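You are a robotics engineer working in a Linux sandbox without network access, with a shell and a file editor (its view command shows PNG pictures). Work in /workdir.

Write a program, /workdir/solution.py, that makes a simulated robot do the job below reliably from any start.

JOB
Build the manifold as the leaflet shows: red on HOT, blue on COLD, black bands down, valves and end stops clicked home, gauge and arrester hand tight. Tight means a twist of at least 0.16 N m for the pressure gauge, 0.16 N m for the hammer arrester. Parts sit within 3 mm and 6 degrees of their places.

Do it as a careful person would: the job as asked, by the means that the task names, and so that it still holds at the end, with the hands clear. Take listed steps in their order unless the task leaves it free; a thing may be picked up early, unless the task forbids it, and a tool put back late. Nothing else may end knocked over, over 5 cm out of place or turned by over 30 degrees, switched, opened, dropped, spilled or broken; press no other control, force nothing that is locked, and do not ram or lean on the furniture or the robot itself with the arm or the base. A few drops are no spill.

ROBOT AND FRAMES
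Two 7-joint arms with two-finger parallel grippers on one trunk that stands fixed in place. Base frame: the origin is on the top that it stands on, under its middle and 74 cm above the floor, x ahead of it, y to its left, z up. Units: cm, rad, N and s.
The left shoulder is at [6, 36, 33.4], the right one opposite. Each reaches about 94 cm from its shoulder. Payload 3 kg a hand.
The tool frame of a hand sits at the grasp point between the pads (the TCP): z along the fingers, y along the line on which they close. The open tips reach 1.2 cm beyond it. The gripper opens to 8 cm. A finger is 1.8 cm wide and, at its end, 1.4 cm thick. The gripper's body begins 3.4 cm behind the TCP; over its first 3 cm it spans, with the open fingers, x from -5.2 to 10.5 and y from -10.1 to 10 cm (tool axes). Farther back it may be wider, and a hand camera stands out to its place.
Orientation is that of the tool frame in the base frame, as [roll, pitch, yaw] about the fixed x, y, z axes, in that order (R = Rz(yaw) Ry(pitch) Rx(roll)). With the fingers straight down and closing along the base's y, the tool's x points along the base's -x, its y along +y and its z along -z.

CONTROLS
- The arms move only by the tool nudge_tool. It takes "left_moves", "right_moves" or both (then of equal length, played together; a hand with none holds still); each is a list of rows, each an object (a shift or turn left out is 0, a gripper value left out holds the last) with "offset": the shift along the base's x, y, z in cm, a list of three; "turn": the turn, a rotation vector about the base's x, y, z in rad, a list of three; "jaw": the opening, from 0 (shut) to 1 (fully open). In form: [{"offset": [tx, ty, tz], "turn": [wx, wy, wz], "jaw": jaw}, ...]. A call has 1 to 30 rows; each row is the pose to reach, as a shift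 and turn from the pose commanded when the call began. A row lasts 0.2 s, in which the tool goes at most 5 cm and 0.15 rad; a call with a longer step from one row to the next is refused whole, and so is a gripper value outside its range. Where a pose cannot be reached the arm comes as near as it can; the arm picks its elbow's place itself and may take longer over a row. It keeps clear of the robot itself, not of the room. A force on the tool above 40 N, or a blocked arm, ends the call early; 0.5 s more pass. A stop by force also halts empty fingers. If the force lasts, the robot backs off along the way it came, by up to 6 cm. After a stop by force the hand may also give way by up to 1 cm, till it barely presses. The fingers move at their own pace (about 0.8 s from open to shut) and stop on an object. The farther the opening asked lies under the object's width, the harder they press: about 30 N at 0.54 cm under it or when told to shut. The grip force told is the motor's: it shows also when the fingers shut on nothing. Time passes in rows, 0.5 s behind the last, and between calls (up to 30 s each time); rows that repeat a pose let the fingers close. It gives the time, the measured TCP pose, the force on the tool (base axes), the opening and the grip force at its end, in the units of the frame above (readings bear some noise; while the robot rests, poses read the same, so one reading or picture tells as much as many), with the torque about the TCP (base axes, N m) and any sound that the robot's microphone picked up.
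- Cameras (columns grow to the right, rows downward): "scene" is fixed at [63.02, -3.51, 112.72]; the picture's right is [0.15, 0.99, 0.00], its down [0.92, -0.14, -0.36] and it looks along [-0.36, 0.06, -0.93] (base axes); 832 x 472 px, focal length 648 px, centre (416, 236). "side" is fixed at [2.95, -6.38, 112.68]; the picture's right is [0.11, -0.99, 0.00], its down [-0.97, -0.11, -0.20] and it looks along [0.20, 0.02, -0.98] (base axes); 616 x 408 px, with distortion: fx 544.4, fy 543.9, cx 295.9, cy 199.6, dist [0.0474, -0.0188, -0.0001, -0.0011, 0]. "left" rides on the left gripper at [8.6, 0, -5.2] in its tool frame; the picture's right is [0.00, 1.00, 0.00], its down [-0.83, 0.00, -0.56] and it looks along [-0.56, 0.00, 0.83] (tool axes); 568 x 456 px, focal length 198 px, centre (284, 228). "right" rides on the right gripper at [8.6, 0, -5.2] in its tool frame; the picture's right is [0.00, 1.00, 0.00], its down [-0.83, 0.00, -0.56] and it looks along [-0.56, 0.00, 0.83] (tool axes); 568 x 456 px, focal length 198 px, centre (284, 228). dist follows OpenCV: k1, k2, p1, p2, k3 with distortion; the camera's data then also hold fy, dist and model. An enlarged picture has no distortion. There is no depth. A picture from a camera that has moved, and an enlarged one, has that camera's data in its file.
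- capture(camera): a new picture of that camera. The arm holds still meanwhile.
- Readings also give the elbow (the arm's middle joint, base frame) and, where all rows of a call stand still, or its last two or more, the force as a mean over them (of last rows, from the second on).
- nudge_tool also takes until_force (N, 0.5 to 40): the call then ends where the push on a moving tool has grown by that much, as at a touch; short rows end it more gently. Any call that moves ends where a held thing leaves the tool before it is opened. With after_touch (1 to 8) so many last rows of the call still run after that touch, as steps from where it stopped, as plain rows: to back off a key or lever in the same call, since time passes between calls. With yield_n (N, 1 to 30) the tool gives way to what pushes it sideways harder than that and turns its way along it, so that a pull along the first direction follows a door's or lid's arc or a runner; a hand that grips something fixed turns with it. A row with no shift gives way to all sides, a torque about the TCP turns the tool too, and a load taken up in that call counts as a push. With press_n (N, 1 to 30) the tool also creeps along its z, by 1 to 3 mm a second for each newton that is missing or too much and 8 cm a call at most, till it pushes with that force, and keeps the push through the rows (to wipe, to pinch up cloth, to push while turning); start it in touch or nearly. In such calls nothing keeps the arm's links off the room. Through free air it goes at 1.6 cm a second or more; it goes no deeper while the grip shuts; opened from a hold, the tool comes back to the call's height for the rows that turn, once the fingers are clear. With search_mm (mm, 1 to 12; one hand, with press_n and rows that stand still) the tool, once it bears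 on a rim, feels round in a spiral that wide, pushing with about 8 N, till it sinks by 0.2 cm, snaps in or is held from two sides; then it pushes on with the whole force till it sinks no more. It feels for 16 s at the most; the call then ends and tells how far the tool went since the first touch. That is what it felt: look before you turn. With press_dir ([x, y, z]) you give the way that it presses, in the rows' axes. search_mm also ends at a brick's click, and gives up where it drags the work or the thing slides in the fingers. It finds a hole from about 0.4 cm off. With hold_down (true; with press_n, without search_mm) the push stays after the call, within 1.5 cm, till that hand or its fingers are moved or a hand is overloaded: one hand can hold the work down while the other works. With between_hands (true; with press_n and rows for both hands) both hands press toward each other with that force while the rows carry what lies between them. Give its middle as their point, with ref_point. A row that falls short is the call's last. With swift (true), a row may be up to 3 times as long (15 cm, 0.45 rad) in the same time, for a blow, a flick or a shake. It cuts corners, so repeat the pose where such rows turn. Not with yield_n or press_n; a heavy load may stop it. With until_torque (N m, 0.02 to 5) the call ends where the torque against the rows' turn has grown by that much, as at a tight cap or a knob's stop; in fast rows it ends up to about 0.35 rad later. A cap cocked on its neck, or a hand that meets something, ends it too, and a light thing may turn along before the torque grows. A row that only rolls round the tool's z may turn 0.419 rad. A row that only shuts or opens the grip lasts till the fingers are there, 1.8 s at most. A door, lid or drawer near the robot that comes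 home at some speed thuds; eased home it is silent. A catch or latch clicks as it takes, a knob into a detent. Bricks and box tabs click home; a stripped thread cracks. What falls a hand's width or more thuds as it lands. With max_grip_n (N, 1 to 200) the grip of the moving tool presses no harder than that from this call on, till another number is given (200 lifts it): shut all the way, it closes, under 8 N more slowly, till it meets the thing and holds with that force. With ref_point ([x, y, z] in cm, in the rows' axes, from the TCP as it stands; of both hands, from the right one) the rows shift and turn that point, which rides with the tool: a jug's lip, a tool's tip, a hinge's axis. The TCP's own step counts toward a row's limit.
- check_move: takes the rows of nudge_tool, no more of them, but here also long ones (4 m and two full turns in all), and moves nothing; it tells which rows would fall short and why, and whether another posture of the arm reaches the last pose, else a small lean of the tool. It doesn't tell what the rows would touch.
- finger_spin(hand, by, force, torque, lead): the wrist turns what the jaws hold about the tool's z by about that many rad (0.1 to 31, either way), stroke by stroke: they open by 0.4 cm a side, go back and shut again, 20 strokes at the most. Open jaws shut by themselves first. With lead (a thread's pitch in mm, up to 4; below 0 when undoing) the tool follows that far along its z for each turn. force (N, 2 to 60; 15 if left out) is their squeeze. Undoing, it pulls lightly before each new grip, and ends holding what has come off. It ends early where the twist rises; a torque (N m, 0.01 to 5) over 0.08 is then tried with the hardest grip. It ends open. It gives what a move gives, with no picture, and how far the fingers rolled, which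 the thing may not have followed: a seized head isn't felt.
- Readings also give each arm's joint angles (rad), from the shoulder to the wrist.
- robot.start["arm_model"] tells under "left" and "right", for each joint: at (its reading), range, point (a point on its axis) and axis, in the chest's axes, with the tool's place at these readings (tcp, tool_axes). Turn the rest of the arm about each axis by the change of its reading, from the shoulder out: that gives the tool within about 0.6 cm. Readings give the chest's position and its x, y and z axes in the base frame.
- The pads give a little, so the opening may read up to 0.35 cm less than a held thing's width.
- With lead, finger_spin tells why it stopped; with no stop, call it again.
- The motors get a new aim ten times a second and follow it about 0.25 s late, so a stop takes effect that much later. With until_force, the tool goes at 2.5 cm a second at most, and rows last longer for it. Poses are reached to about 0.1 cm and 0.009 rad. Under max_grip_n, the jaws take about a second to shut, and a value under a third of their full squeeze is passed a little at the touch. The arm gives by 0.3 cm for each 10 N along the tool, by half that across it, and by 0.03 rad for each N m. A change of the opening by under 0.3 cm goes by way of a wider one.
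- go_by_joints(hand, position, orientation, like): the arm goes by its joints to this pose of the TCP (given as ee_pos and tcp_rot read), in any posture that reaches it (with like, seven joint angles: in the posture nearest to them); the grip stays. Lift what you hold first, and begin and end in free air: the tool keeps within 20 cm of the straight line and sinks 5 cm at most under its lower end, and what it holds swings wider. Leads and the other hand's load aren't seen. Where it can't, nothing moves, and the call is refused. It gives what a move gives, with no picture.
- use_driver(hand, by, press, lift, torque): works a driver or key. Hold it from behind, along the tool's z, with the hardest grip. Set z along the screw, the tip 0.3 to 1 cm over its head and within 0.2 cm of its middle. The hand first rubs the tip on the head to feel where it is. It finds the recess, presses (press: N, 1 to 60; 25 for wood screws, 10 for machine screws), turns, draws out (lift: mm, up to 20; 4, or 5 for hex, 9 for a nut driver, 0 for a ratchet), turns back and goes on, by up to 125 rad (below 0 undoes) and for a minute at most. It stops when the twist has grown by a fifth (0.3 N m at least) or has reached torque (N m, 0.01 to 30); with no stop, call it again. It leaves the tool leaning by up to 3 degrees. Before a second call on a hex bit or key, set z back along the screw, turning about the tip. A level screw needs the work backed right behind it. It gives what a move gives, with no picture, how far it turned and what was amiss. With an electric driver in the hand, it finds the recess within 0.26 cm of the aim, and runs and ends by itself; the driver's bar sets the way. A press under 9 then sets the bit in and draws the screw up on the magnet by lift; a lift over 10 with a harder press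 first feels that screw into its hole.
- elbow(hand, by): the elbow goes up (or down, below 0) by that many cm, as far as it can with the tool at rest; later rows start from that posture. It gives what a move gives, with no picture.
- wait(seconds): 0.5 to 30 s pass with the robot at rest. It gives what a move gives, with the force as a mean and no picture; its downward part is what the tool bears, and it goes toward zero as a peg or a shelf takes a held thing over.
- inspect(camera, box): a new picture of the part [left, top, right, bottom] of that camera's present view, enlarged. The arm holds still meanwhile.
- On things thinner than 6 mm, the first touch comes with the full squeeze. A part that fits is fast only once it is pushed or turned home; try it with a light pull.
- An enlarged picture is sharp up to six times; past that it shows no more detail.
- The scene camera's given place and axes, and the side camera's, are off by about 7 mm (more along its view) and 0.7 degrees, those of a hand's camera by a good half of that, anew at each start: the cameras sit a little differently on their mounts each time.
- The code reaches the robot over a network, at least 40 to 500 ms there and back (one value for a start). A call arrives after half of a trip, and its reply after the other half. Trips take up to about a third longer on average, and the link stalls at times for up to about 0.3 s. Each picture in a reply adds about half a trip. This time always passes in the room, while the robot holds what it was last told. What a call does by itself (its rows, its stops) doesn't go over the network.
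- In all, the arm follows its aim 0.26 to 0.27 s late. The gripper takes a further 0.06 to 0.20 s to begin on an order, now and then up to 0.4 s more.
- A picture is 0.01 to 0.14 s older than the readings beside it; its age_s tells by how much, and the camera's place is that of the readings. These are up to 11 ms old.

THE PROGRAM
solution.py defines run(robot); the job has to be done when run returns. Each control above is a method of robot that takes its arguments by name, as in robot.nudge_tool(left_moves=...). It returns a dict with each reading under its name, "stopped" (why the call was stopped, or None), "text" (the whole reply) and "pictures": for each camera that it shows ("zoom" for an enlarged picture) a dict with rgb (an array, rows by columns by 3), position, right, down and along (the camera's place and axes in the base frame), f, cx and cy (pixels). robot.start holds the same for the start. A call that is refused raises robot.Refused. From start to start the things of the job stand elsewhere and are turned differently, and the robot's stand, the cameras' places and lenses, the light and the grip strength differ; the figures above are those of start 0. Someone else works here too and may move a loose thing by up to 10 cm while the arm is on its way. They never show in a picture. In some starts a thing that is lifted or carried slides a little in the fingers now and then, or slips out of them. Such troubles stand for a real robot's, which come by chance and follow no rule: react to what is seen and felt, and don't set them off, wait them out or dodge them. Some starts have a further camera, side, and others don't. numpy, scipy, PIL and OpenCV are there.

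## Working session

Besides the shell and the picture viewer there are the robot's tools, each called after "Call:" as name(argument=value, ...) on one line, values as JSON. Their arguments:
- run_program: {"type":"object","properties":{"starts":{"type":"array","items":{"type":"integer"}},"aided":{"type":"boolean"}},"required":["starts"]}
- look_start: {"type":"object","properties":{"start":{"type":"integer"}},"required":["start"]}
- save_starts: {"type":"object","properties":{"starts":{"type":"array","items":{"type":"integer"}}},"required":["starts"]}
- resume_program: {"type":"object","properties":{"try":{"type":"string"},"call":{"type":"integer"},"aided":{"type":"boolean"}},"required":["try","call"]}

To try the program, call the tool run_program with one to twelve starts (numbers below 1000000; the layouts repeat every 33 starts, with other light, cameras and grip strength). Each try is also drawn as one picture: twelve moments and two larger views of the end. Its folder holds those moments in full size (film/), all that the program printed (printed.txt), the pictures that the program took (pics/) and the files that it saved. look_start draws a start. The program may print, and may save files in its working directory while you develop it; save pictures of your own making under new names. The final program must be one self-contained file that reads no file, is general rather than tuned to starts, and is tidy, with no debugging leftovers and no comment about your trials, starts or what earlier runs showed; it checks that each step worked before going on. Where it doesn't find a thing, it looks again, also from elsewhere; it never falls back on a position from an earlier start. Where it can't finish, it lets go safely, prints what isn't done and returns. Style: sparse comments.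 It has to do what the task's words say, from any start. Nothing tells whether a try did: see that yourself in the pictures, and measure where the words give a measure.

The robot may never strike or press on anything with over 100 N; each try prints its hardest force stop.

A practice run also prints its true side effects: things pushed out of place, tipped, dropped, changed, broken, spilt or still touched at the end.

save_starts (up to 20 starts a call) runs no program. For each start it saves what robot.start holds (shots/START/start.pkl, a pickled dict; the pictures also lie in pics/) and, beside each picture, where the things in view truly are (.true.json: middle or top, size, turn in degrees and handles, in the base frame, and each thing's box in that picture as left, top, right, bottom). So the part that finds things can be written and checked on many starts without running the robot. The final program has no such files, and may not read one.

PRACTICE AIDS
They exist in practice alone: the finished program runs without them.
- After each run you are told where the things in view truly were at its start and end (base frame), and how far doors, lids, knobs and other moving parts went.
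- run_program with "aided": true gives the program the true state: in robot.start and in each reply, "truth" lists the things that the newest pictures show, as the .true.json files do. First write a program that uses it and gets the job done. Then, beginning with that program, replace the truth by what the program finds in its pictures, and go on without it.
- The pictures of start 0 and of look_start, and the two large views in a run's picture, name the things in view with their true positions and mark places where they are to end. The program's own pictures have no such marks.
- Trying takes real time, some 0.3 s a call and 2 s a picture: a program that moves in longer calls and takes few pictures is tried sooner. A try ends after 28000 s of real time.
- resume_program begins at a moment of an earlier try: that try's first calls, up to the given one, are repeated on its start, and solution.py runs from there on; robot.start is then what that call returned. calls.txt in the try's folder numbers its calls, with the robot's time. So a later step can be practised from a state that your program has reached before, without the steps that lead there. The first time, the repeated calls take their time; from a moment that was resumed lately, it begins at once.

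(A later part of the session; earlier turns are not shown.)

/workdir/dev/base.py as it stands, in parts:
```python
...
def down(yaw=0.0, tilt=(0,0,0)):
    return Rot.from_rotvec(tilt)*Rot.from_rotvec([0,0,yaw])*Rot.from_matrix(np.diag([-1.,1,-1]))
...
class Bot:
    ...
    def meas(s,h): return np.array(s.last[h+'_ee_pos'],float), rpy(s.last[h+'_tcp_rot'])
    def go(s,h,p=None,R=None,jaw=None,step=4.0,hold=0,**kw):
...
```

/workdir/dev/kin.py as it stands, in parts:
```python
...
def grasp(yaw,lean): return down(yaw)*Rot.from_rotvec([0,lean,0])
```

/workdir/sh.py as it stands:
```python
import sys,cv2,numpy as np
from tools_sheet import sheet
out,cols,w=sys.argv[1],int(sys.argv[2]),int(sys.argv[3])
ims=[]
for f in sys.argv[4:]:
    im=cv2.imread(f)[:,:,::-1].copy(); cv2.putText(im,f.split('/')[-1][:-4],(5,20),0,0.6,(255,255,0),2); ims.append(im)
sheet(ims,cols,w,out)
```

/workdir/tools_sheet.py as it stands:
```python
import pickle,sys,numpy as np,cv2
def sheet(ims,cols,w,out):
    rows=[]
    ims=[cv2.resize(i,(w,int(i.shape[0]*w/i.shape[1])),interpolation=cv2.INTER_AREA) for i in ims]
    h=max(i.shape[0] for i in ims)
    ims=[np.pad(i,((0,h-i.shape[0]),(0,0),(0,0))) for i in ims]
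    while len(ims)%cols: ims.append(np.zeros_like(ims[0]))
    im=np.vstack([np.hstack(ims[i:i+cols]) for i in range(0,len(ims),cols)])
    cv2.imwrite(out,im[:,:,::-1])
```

Call:
run_program(starts=[2], aided=true)

```text
start 2: the program ran to its end; ended at 24 s after 31 calls; force stops 0; side effects: none; picture: runs/019_start2/film.png
truly, at the start (base frame, cm): red riser pipe middle [50.0, -34.5, 4.8], turned -90.0 degrees; blue riser pipe middle [50.0, -27.5, 4.8], turned -90.0 degrees; blue riser pipe middle [50.0, -20.5, 4.8], turned -90.0 degrees; red riser pipe middle [42.5, -34.5, 4.8], turned -90.0 degrees; blue riser pipe middle [42.5, -27.5, 4.8], turned -90.0 degrees; red riser pipe middle [42.5, -20.5, 4.8], turned -90.0 degrees; red stop valve middle [27.1, 40.2, 3.9], turned -124.0 degrees; blue stop valve middle [28.5, 32.0, 3.9], turned -90.0 degrees; blue stop valve middle [28.5, 25.0, 3.9], turned -90.0 degrees; red stop valve middle [35.7, 40.7, 3.9], turned -156.0 degrees; blue stop valve middle [36.0, 32.0, 3.9], turned -90.0 degrees; red stop valve middle [36.0, 25.0, 3.9], turned -90.0 degrees; push-fit end stop middle [27.5, -20.5, 2.2], turned -90.0 degrees; push-fit end stop middle [31.6, -27.9, 2.2], turned -84.0 degrees; push-fit end stop middle [24.2, -33.6, 2.2], turned 24.0 degrees; push-fit end stop middle [36.9, -16.9, 2.2], turned 152.0 degrees
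truly, at the end (base frame, cm): red riser pipe middle [50.0, -34.5, 4.8], turned -90.0 degrees; blue riser pipe middle [50.0, -27.5, 4.8], turned -90.0 degrees; blue riser pipe middle [50.0, -20.5, 4.8], turned -90.0 degrees; red riser pipe middle [42.5, -34.5, 4.8], turned -90.0 degrees; blue riser pipe middle [42.5, -27.5, 4.8], turned -90.0 degrees; red riser pipe middle [42.5, -20.5, 4.8], turned -90.0 degrees; red stop valve middle [27.1, 40.2, 3.9], turned -124.0 degrees; blue stop valve middle [28.5, 32.0, 3.9], turned -90.0 degrees; blue stop valve middle [28.5, 25.0, 3.9], turned -90.0 degrees; red stop valve middle [35.7, 40.7, 3.9], turned -156.0 degrees; blue stop valve middle [36.0, 32.0, 3.9], turned -90.0 degrees; red stop valve middle [36.0, 25.0, 3.9], turned -90.0 degrees; push-fit end stop middle [27.5, -20.5, 2.2], turned -90.0 degrees; push-fit end stop middle [31.6, -27.9, 2.2], turned -84.0 degrees; push-fit end stop middle [24.2, -33.6, 2.2], turned 24.0 degrees; push-fit end stop middle [36.9, -16.9, 2.2], turned 152.0 degrees
 4 at its end (1 is at the shoulder); short by 6.2 cm and 0.0 rad; no clear posture reaches the last pose from here)
R az0 lean0.8 row 3 (row 3: the arm would meet the robot's body; short by 4.2 cm and 0.0 rad; no clear posture reaches the last pose from here)
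R az0 lean0.9 row 3 (row 3: the arm would meet the robot's body; short by 3.1 cm and 0.0 rad; no clear posture reaches the last pose from here)
R az0 lean1.0 row 3 (row 3: the arm would meet the robot's body; short by 2.2 cm and 0.0 rad; no clear posture reaches the last pose from here)
R az0 lean1.1 row 3 (row 3: the arm would meet the robot's body; short by 2.0 cm and 0.0 rad; no clear posture reaches the last pose from here)
R az-0.55 lean0.6 row 3 (row 3: joint 4 at its end (1 is at the shoulder); short by 6.1 cm and 0.0 rad; no clear posture reaches the last pose from here)
R az-0.55 lean0.8 row 3 (row 3: the arm would meet the robot's body; short by 3.9 cm and 0.0 rad; no clear posture reaches the last pose from here)
R az-0.55 lean0.9 row 3 (row 3: the arm would meet the robot's body; short by 2.8 cm and 0.0 rad; no clear posture reaches the last pose from here)
R az-0.55 lean1.0 row 3 (row 3: the arm would meet the robot's body; short by 1.7 cm and 0.0 rad; no clear posture reaches the last pose from here)
R az-0.55 lean1.1 row 3 (row 3: the arm would meet the robot's body; short by 1.5 cm and 0.0 rad; no clear posture reaches the last pose from here)
R az0.8 lean0.6 row 3 (row 3: the arm would meet the robot's body; short by 6.5 cm and 0.0 rad; no clear posture reaches the last pose from here)
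R az0.8 lean0.8 row 3 (row 3: the arm would meet the robot's body; short by 4.7 cm and 0.0 rad; no clear posture reaches the last pose from here)
R az0.8 lean0.9 row 3 (row 3: the arm would meet the robot's body; short by 3.6 cm and 0.0 rad; no clear posture reaches the last pose from here)
R az0.8 lean1.0 row 3 (row 3: the arm would meet the robot's body; short by 2.3 cm and 0.0 rad; no clear posture reaches the last pose from here)
R az0.8 lean1.1 row 3 (row 3: the arm would meet the robot's body; short by 1.9 cm and 0.0 rad; no clear posture reaches the last pose from here)
cams out [1.468, -0.375, -0.707, 2.587, 0.859, 0.419, -1.562] [0.812, -0.627, -0.316, 2.59, 0.672, 0.843, -1.435] [40.27 -0.06 31.74] [40.18 -9.7  41.94]
cams out OK
R cam side [1.461, -0.393, -0.7, 2.595, 0.85, 0.424, -1.56] [0.571, -0.595, -0.12, 2.573, 0.805, 0.935, 0.037] [39.97  0.08 32.08] [40.21 -9.95 42.  ]
R cam side OK
```

```bash
cd /workdir; R=$(ls -d runs/*/ | tail -1); head -5 $R/printed.txt | cut -c1-260; python sh.py v/a.png 3 600 $(ls $R/pics/*.png | grep -v /000)
```

```text
R az0 lean0.6 row 3 (row 3: joint 4 at its end (1 is at the shoulder); short by 6.2 cm and 0.0 rad; no clear posture reaches the last pose from here)
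R az0 lean0.8 row 3 (row 3: the arm would meet the robot's body; short by 4.2 cm and 0.0 rad; no clear posture reaches the last pose from here)
R az0 lean0.9 row 3 (row 3: the arm would meet the robot's body; short by 3.1 cm and 0.0 rad; no clear posture reaches the last pose from here)
R az0 lean1.0 row 3 (row 3: the arm would meet the robot's body; short by 2.2 cm and 0.0 rad; no clear posture reaches the last pose from here)
R az0 lean1.1 row 3 (row 3: the arm would meet the robot's body; short by 2.0 cm and 0.0 rad; no clear posture reaches the last pose from here)
```

View /workdir/v/a.png

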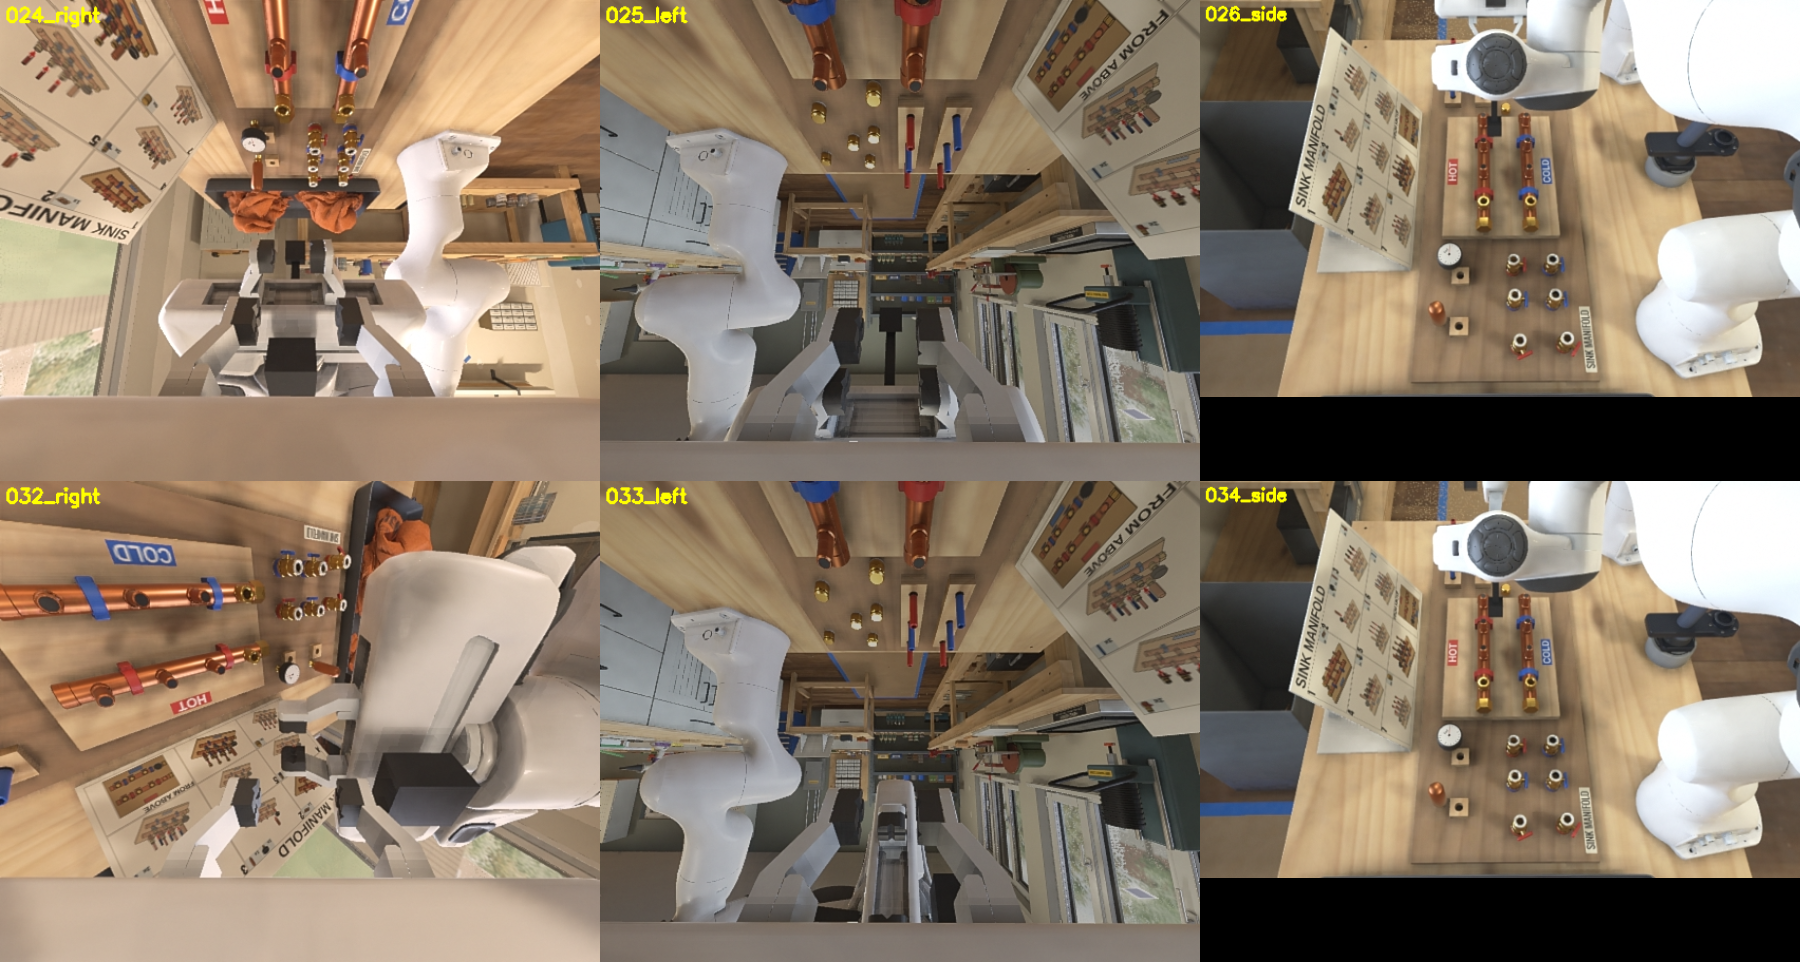

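```bash
cd /workdir
cat dev/base.py dev/kin.py - > solution.py <<'E'
def run(robot):
    b=Bot(robot); out=[]
    tr=robot.start['truth']; ri=np.array([t['centre'] for t in tr if 'riser' in t['name']])
    B=np.array([ri[:,0].max()-12.5, ri[:,1].min()+34.5-1.5,0]) if len(ri)>3 else np.array([35,-3,0])
    def shot(h,tag,p,yaw,lean=0,boxes=(None,)):
        b.go(h,p,grasp(yaw,lean),hold=2)
        for bx in boxes:
            q=robot.capture(camera=h)['pictures'][h] if bx is None else robot.inspect(camera=h,box=bx)['pictures']['zoom']
            P,R=b.meas(h); out.append(dict(hand=h,tag=tag,p=P,R=R.as_matrix(),rgb=q['rgb'],f=q['f'],cx=q['cx'],cy=q['cy'],zoom=bx is not None,given=q['position']))
    Z=[[110,0,458,280]]
    b.go('right',[45,-50,45],down(0)); b.go('left',b.meas('left')[0]*[1,1,0]+[0,0,32])
    shot('left','wide',[42,0,30],-0.3)
    for i,(dx,dy,z,yaw,lean) in enumerate([(3,-2,20,-.2,0),(0,-4,17,-1.4,0),(-1,-2,19,-2.4,0),(0,2,22,-1.0,.5),(3,2,17,.7,0),(0,4,19,1.57,0)]):
        shot('left','cal',B+[dx,dy,z],yaw,lean)
    shot('left','zone',[44,30,26],1.2,0,Z); shot('left','zone',[50,36,27],0,0,Z); shot('left','zone',[37,22,26],-.6,0,Z); shot('left','zone',[34,36,27],0,.45,Z);shot('left','zone',[42,28,27],-1.4,0,Z)
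    b.go('left',[45,50,45],down(0))
    shot('right','wide',[42,-10,30],0.3)
    for i,(dx,dy,z,yaw,lean) in enumerate([(3,2,20,.2,0),(0,4,17,1.4,0),(-1,2,19,2.4,0),(0,-2,22,1.0,.5),(3,-2,17,-.7,0),(0,-4,19,-1.3,0)]):
        shot('right','cal',B+[dx,dy,z],yaw,lean)
    shot('right','zone',[42,-30,26],-1.2,0,Z); shot('right','zone',[50,-36,27],0,0,Z); shot('right','zone',[34,-36,27],0,.45,Z); shot('right','zone',[26,-18,24],.7,.45,Z); shot('right','zone',[34,-24,26],1.4,0,Z);shot('right','zone',[50,-16,28],.3,0,Z)
    b.go('right',[45,-50,45],down(0))
    o=robot.capture(camera='scene')
    pickle.dump(dict(views=out,truth=tr,B=B,scene=o['pictures']['scene']),open('survey.pkl','wb'))
E
```

```text
(no output)
```

Call:
run_program(starts=[18,21], aided=true)

```text
start 18: the program ran to its end; ended at 90 s after 55 calls; force stops 0; side effects: none; picture: runs/020_start18/film.png
truly, at the start (base frame, cm): red riser pipe middle [45.0, -34.5, 4.8], turned -90.0 degrees; blue riser pipe middle [45.0, -27.5, 4.8], turned -90.0 degrees; blue riser pipe middle [45.0, -20.5, 4.8], turned -90.0 degrees; red riser pipe middle [37.5, -34.5, 4.8], turned -90.0 degrees; blue riser pipe middle [37.5, -27.5, 4.8], turned -90.0 degrees; red riser pipe middle [37.5, -20.5, 4.8], turned -90.0 degrees; red stop valve middle [23.5, 39.0, 3.9], turned -90.0 degrees; blue stop valve middle [23.5, 32.0, 3.9], turned -90.0 degrees; blue stop valve middle [23.5, 25.0, 3.9], turned -90.0 degrees; red stop valve middle [31.0, 39.0, 3.9], turned -90.0 degrees; blue stop valve middle [31.0, 32.0, 3.9], turned -90.0 degrees; red stop valve middle [31.0, 25.0, 3.9], turned -90.0 degrees; push-fit end stop middle [14.3, -21.6, 1.2], turned -87.0 degrees; push-fit end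 stop middle [22.5, -33.5, 2.2], turned 73.0 degrees; push-fit end stop middle [26.1, -41.2, 2.2], turned -40.0 degrees; push-fit end stop middle [49.6, -6.0, 2.2], turned -90.0 degrees
truly, at the end (base frame, cm): red riser pipe middle [45.0, -34.5, 4.8], turned -90.0 degrees; blue riser pipe middle [45.0, -27.5, 4.8], turned -90.0 degrees; blue riser pipe middle [45.0, -20.5, 4.8], turned -90.0 degrees; red riser pipe middle [37.5, -34.5, 4.8], turned -90.0 degrees; blue riser pipe middle [37.5, -27.5, 4.8], turned -90.0 degrees; red riser pipe middle [37.5, -20.5, 4.8], turned -90.0 degrees; red stop valve middle [23.5, 39.0, 3.9], turned -90.0 degrees; blue stop valve middle [23.5, 32.0, 3.9], turned -90.0 degrees; blue stop valve middle [23.5, 25.0, 3.9], turned -90.0 degrees; red stop valve middle [31.0, 39.0, 3.9], turned -90.0 degrees; blue stop valve middle [31.0, 32.0, 3.9], turned -90.0 degrees; red stop valve middle [31.0, 25.0, 3.9], turned -90.0 degrees; push-fit end stop middle [14.3, -21.6, 1.2], turned -87.0 degrees; push-fit end stop middle [22.5, -33.5, 2.2], turned 73.0 degrees; push-fit end stop middle [26.1, -41.2, 2.2], turned -40.0 degrees; push-fit end stop middle [49.6, -6.0, 2.2], turned -90.0 degrees

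start 21: the program ran to its end; ended at 87 s after 55 calls; force stops 0; side effects: none; picture: runs/020_start21/film.png
truly, at the start (base frame, cm): red riser pipe middle [50.0, -39.5, 4.8], turned -90.0 degrees; blue riser pipe middle [50.0, -32.5, 4.8], turned -90.0 degrees; blue riser pipe middle [50.0, -25.5, 4.8], turned -90.0 degrees; red riser pipe middle [42.5, -39.5, 4.8], turned -90.0 degrees; blue riser pipe middle [42.5, -32.5, 4.8], turned -90.0 degrees; red riser pipe middle [42.5, -25.5, 4.8], turned -90.0 degrees; red stop valve middle [28.5, 34.0, 3.9], turned -90.0 degrees; blue stop valve middle [28.5, 27.0, 3.9], turned -90.0 degrees; blue stop valve middle [29.2, 16.9, 3.9], turned -23.0 degrees; blue stop valve middle [36.0, 27.0, 3.9], turned -90.0 degrees; red stop valve middle [36.0, 20.0, 3.9], turned -90.0 degrees; push-fit end stop middle [25.8, -21.9, 2.2], turned 142.0 degrees; push-fit end stop middle [23.4, -29.8, 2.2], turned 176.0 degrees; push-fit end stop middle [17.2, -37.2, 1.3], turned 36.0 degrees; push-fit end stop middle [31.3, -21.9, 2.2], turned 102.0 degrees; push-fit end stop middle [35.8, -31.1, 2.2], turned -126.0 degrees
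truly, at the end (base frame, cm): red riser pipe middle [50.0, -39.5, 4.8], turned -90.0 degrees; blue riser pipe middle [50.0, -32.5, 4.8], turned -90.0 degrees; blue riser pipe middle [50.0, -25.5, 4.8], turned -90.0 degrees; red riser pipe middle [42.5, -39.5, 4.8], turned -90.0 degrees; blue riser pipe middle [42.5, -32.5, 4.8], turned -90.0 degrees; red riser pipe middle [42.5, -25.5, 4.8], turned -90.0 degrees; red stop valve middle [28.5, 34.0, 3.9], turned -90.0 degrees; blue stop valve middle [28.5, 27.0, 3.9], turned -90.0 degrees; blue stop valve middle [29.2, 16.9, 3.9], turned -23.0 degrees; red stop valve middle [37.8, 34.7, 3.9], turned -125.0 degrees; blue stop valve middle [36.0, 27.0, 3.9], turned -90.0 degrees; red stop valve middle [36.0, 20.0, 3.9], turned -90.0 degrees; push-fit end stop middle [25.8, -21.9, 2.2], turned 142.0 degrees; push-fit end stop middle [23.4, -29.8, 2.2], turned 176.0 degrees; push-fit end stop middle [17.2, -37.2, 1.3], turned 36.0 degrees; push-fit end stop middle [31.3, -21.9, 2.2], turned 102.0 degrees
```

```bash
cd /workdir; R=$(ls -d runs/*/ | tail -2|head -1); ls -d runs/*/ | tail -2; python sh.py v/a.png 5 380 $(ls $R/pics/*.png | grep -v /000)
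```

```text
runs/020_start18/
runs/020_start21/
```

View /workdir/v/a.png

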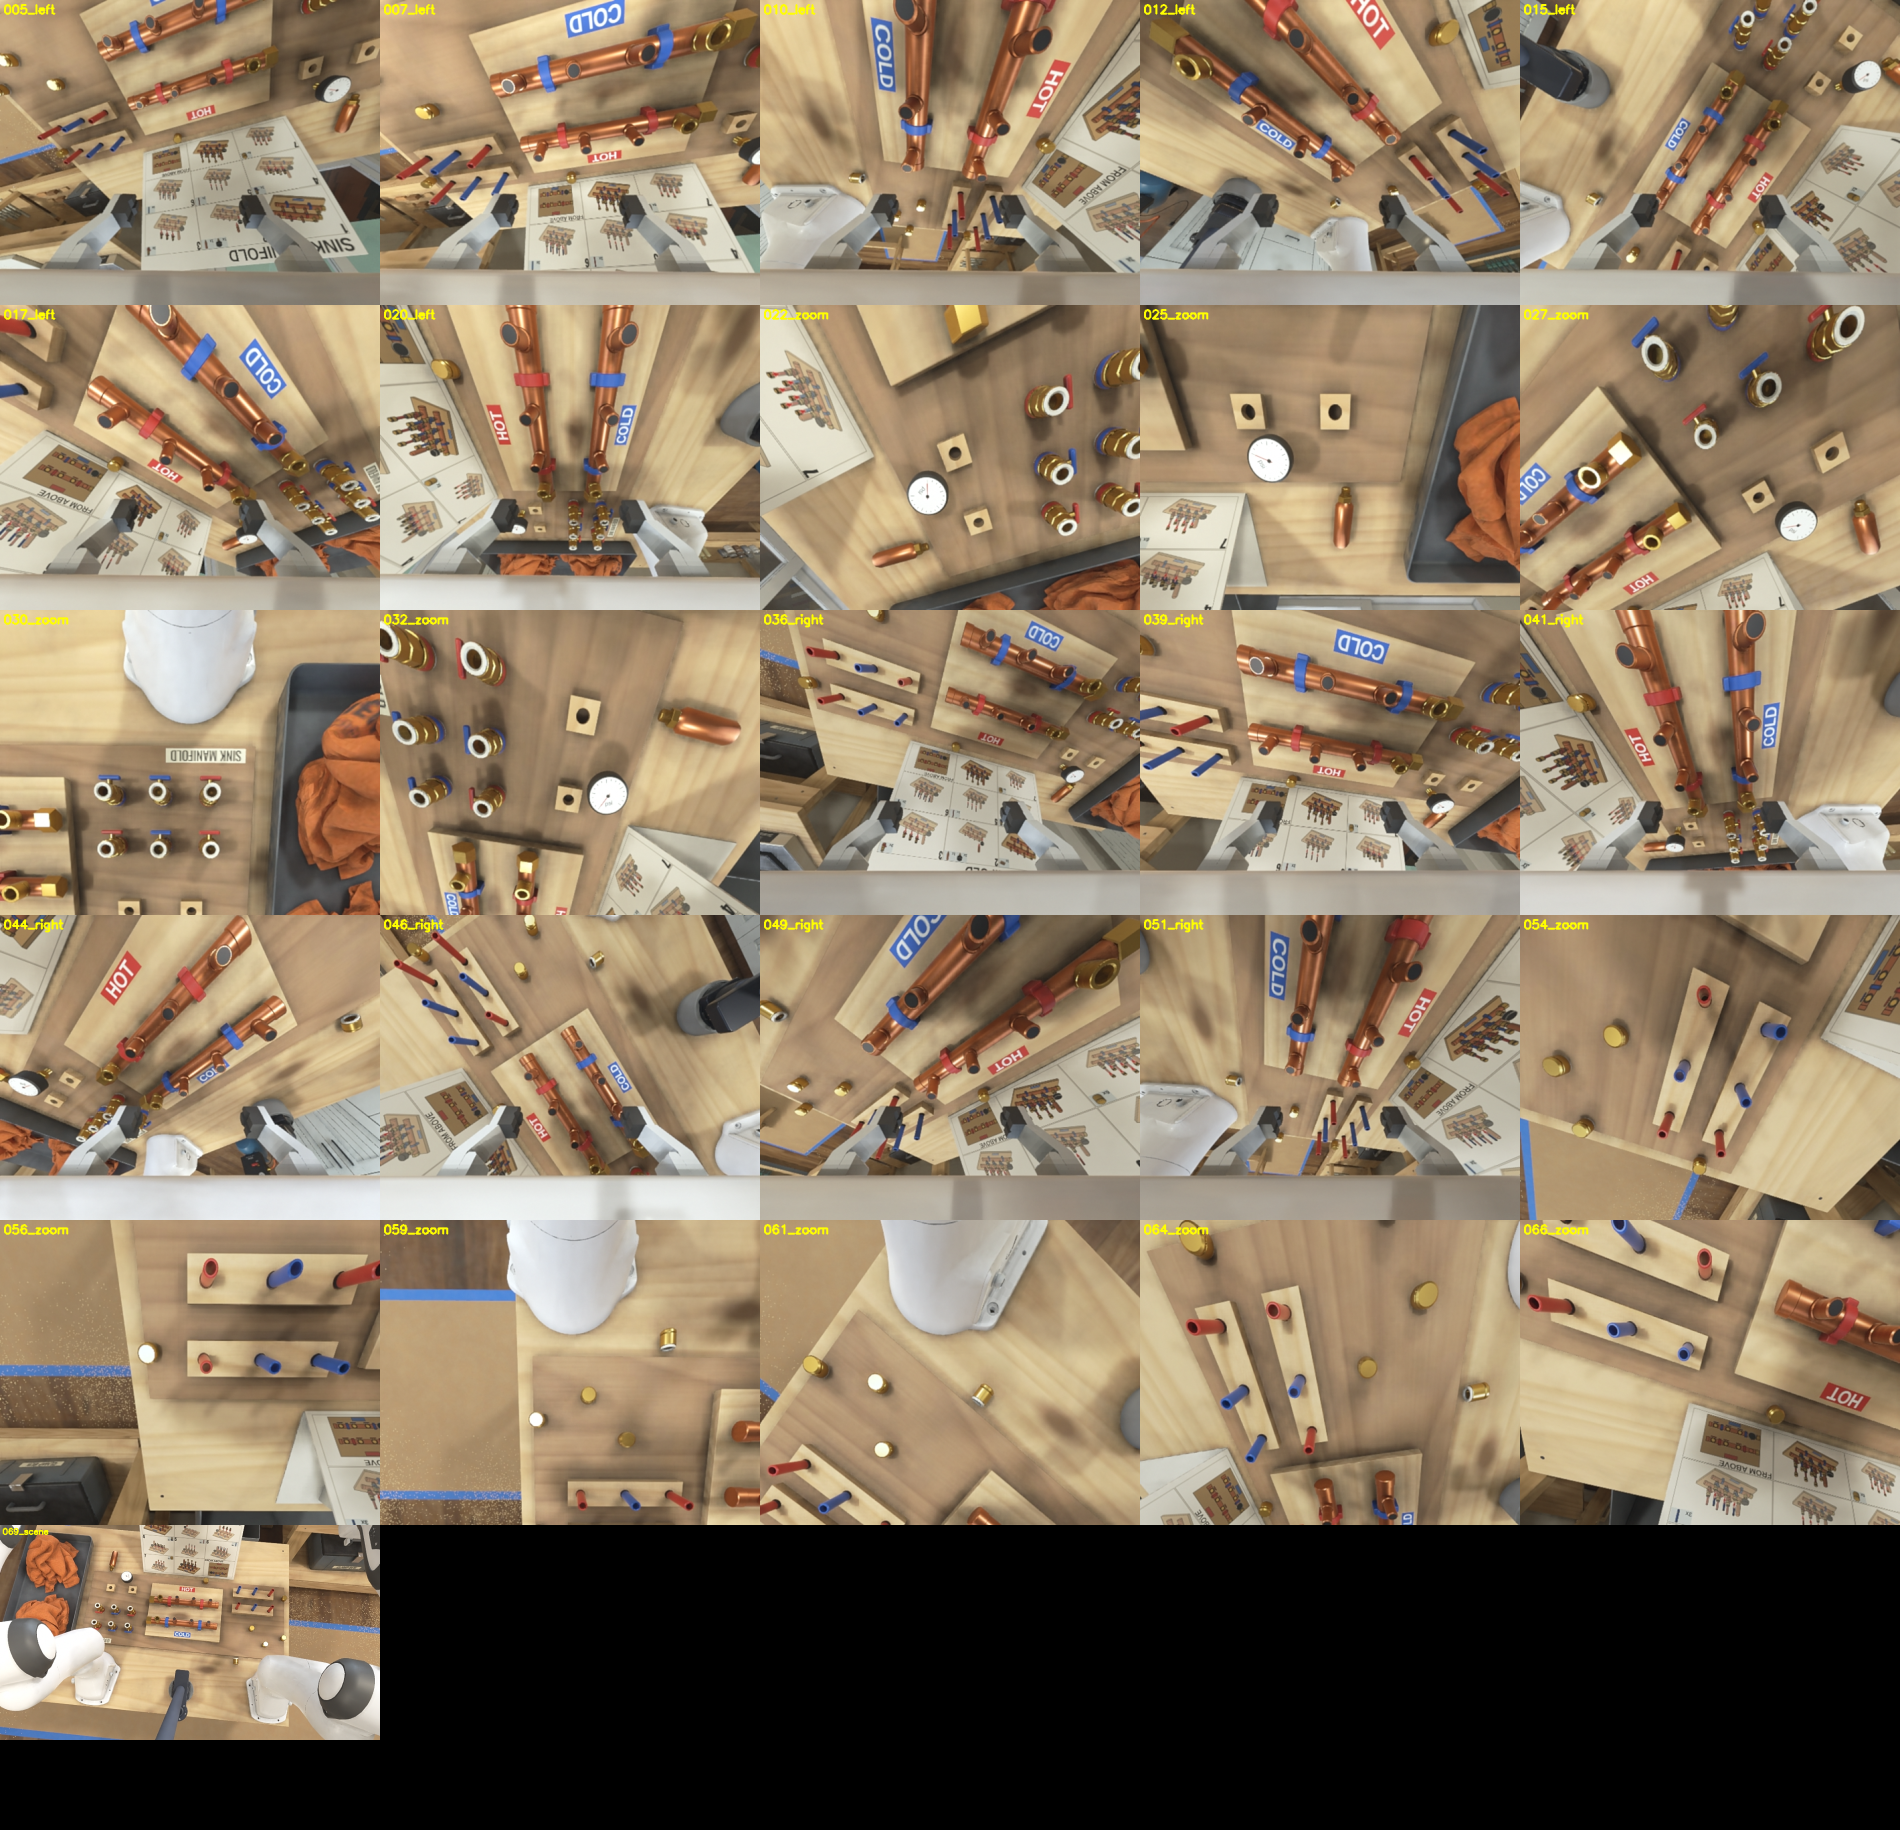

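```bash
cd /workdir; python - <<'E'
s=open('solution.py').read()
s=s.replace("[(3,-2,20,-.2,0),(0,-4,17,-1.4,0),(-1,-2,19,-2.4,0),(0,2,22,-1.0,.5),(3,2,17,.7,0),(0,4,19,1.57,0)]","[(0,0,22,0,0),(0,0,18,-1.57,0),(0,0,22,-2.6,0),(0,-5,19,-1.4,.6),(0,0,20,1.57,0)]")
s=s.replace("[(3,2,20,.2,0),(0,4,17,1.4,0),(-1,2,19,2.4,0),(0,-2,22,1.0,.5),(3,-2,17,-.7,0),(0,-4,19,-1.3,0)]","[(0,0,22,0,0),(0,0,18,1.57,0),(0,0,22,2.8,0),(0,5,19,1.4,.6),(0,0,20,-1.1,0)]")
s=s.replace("shot('left','wide',[42,0,30],-0.3)","shot('left','wide',[36,0,32],-0.3)").replace("shot('right','wide',[42,-10,30],0.3)","")
s=s.replace("b.go('left',[45,50,45],down(0))","b.go('left',[45,50,45],down(0)); b.go('right',[38,-5,28],down(0))")
open('solution.py','w').write(s)
E
cp solution.py dev/collect1.py
```

```text
(no output)
```

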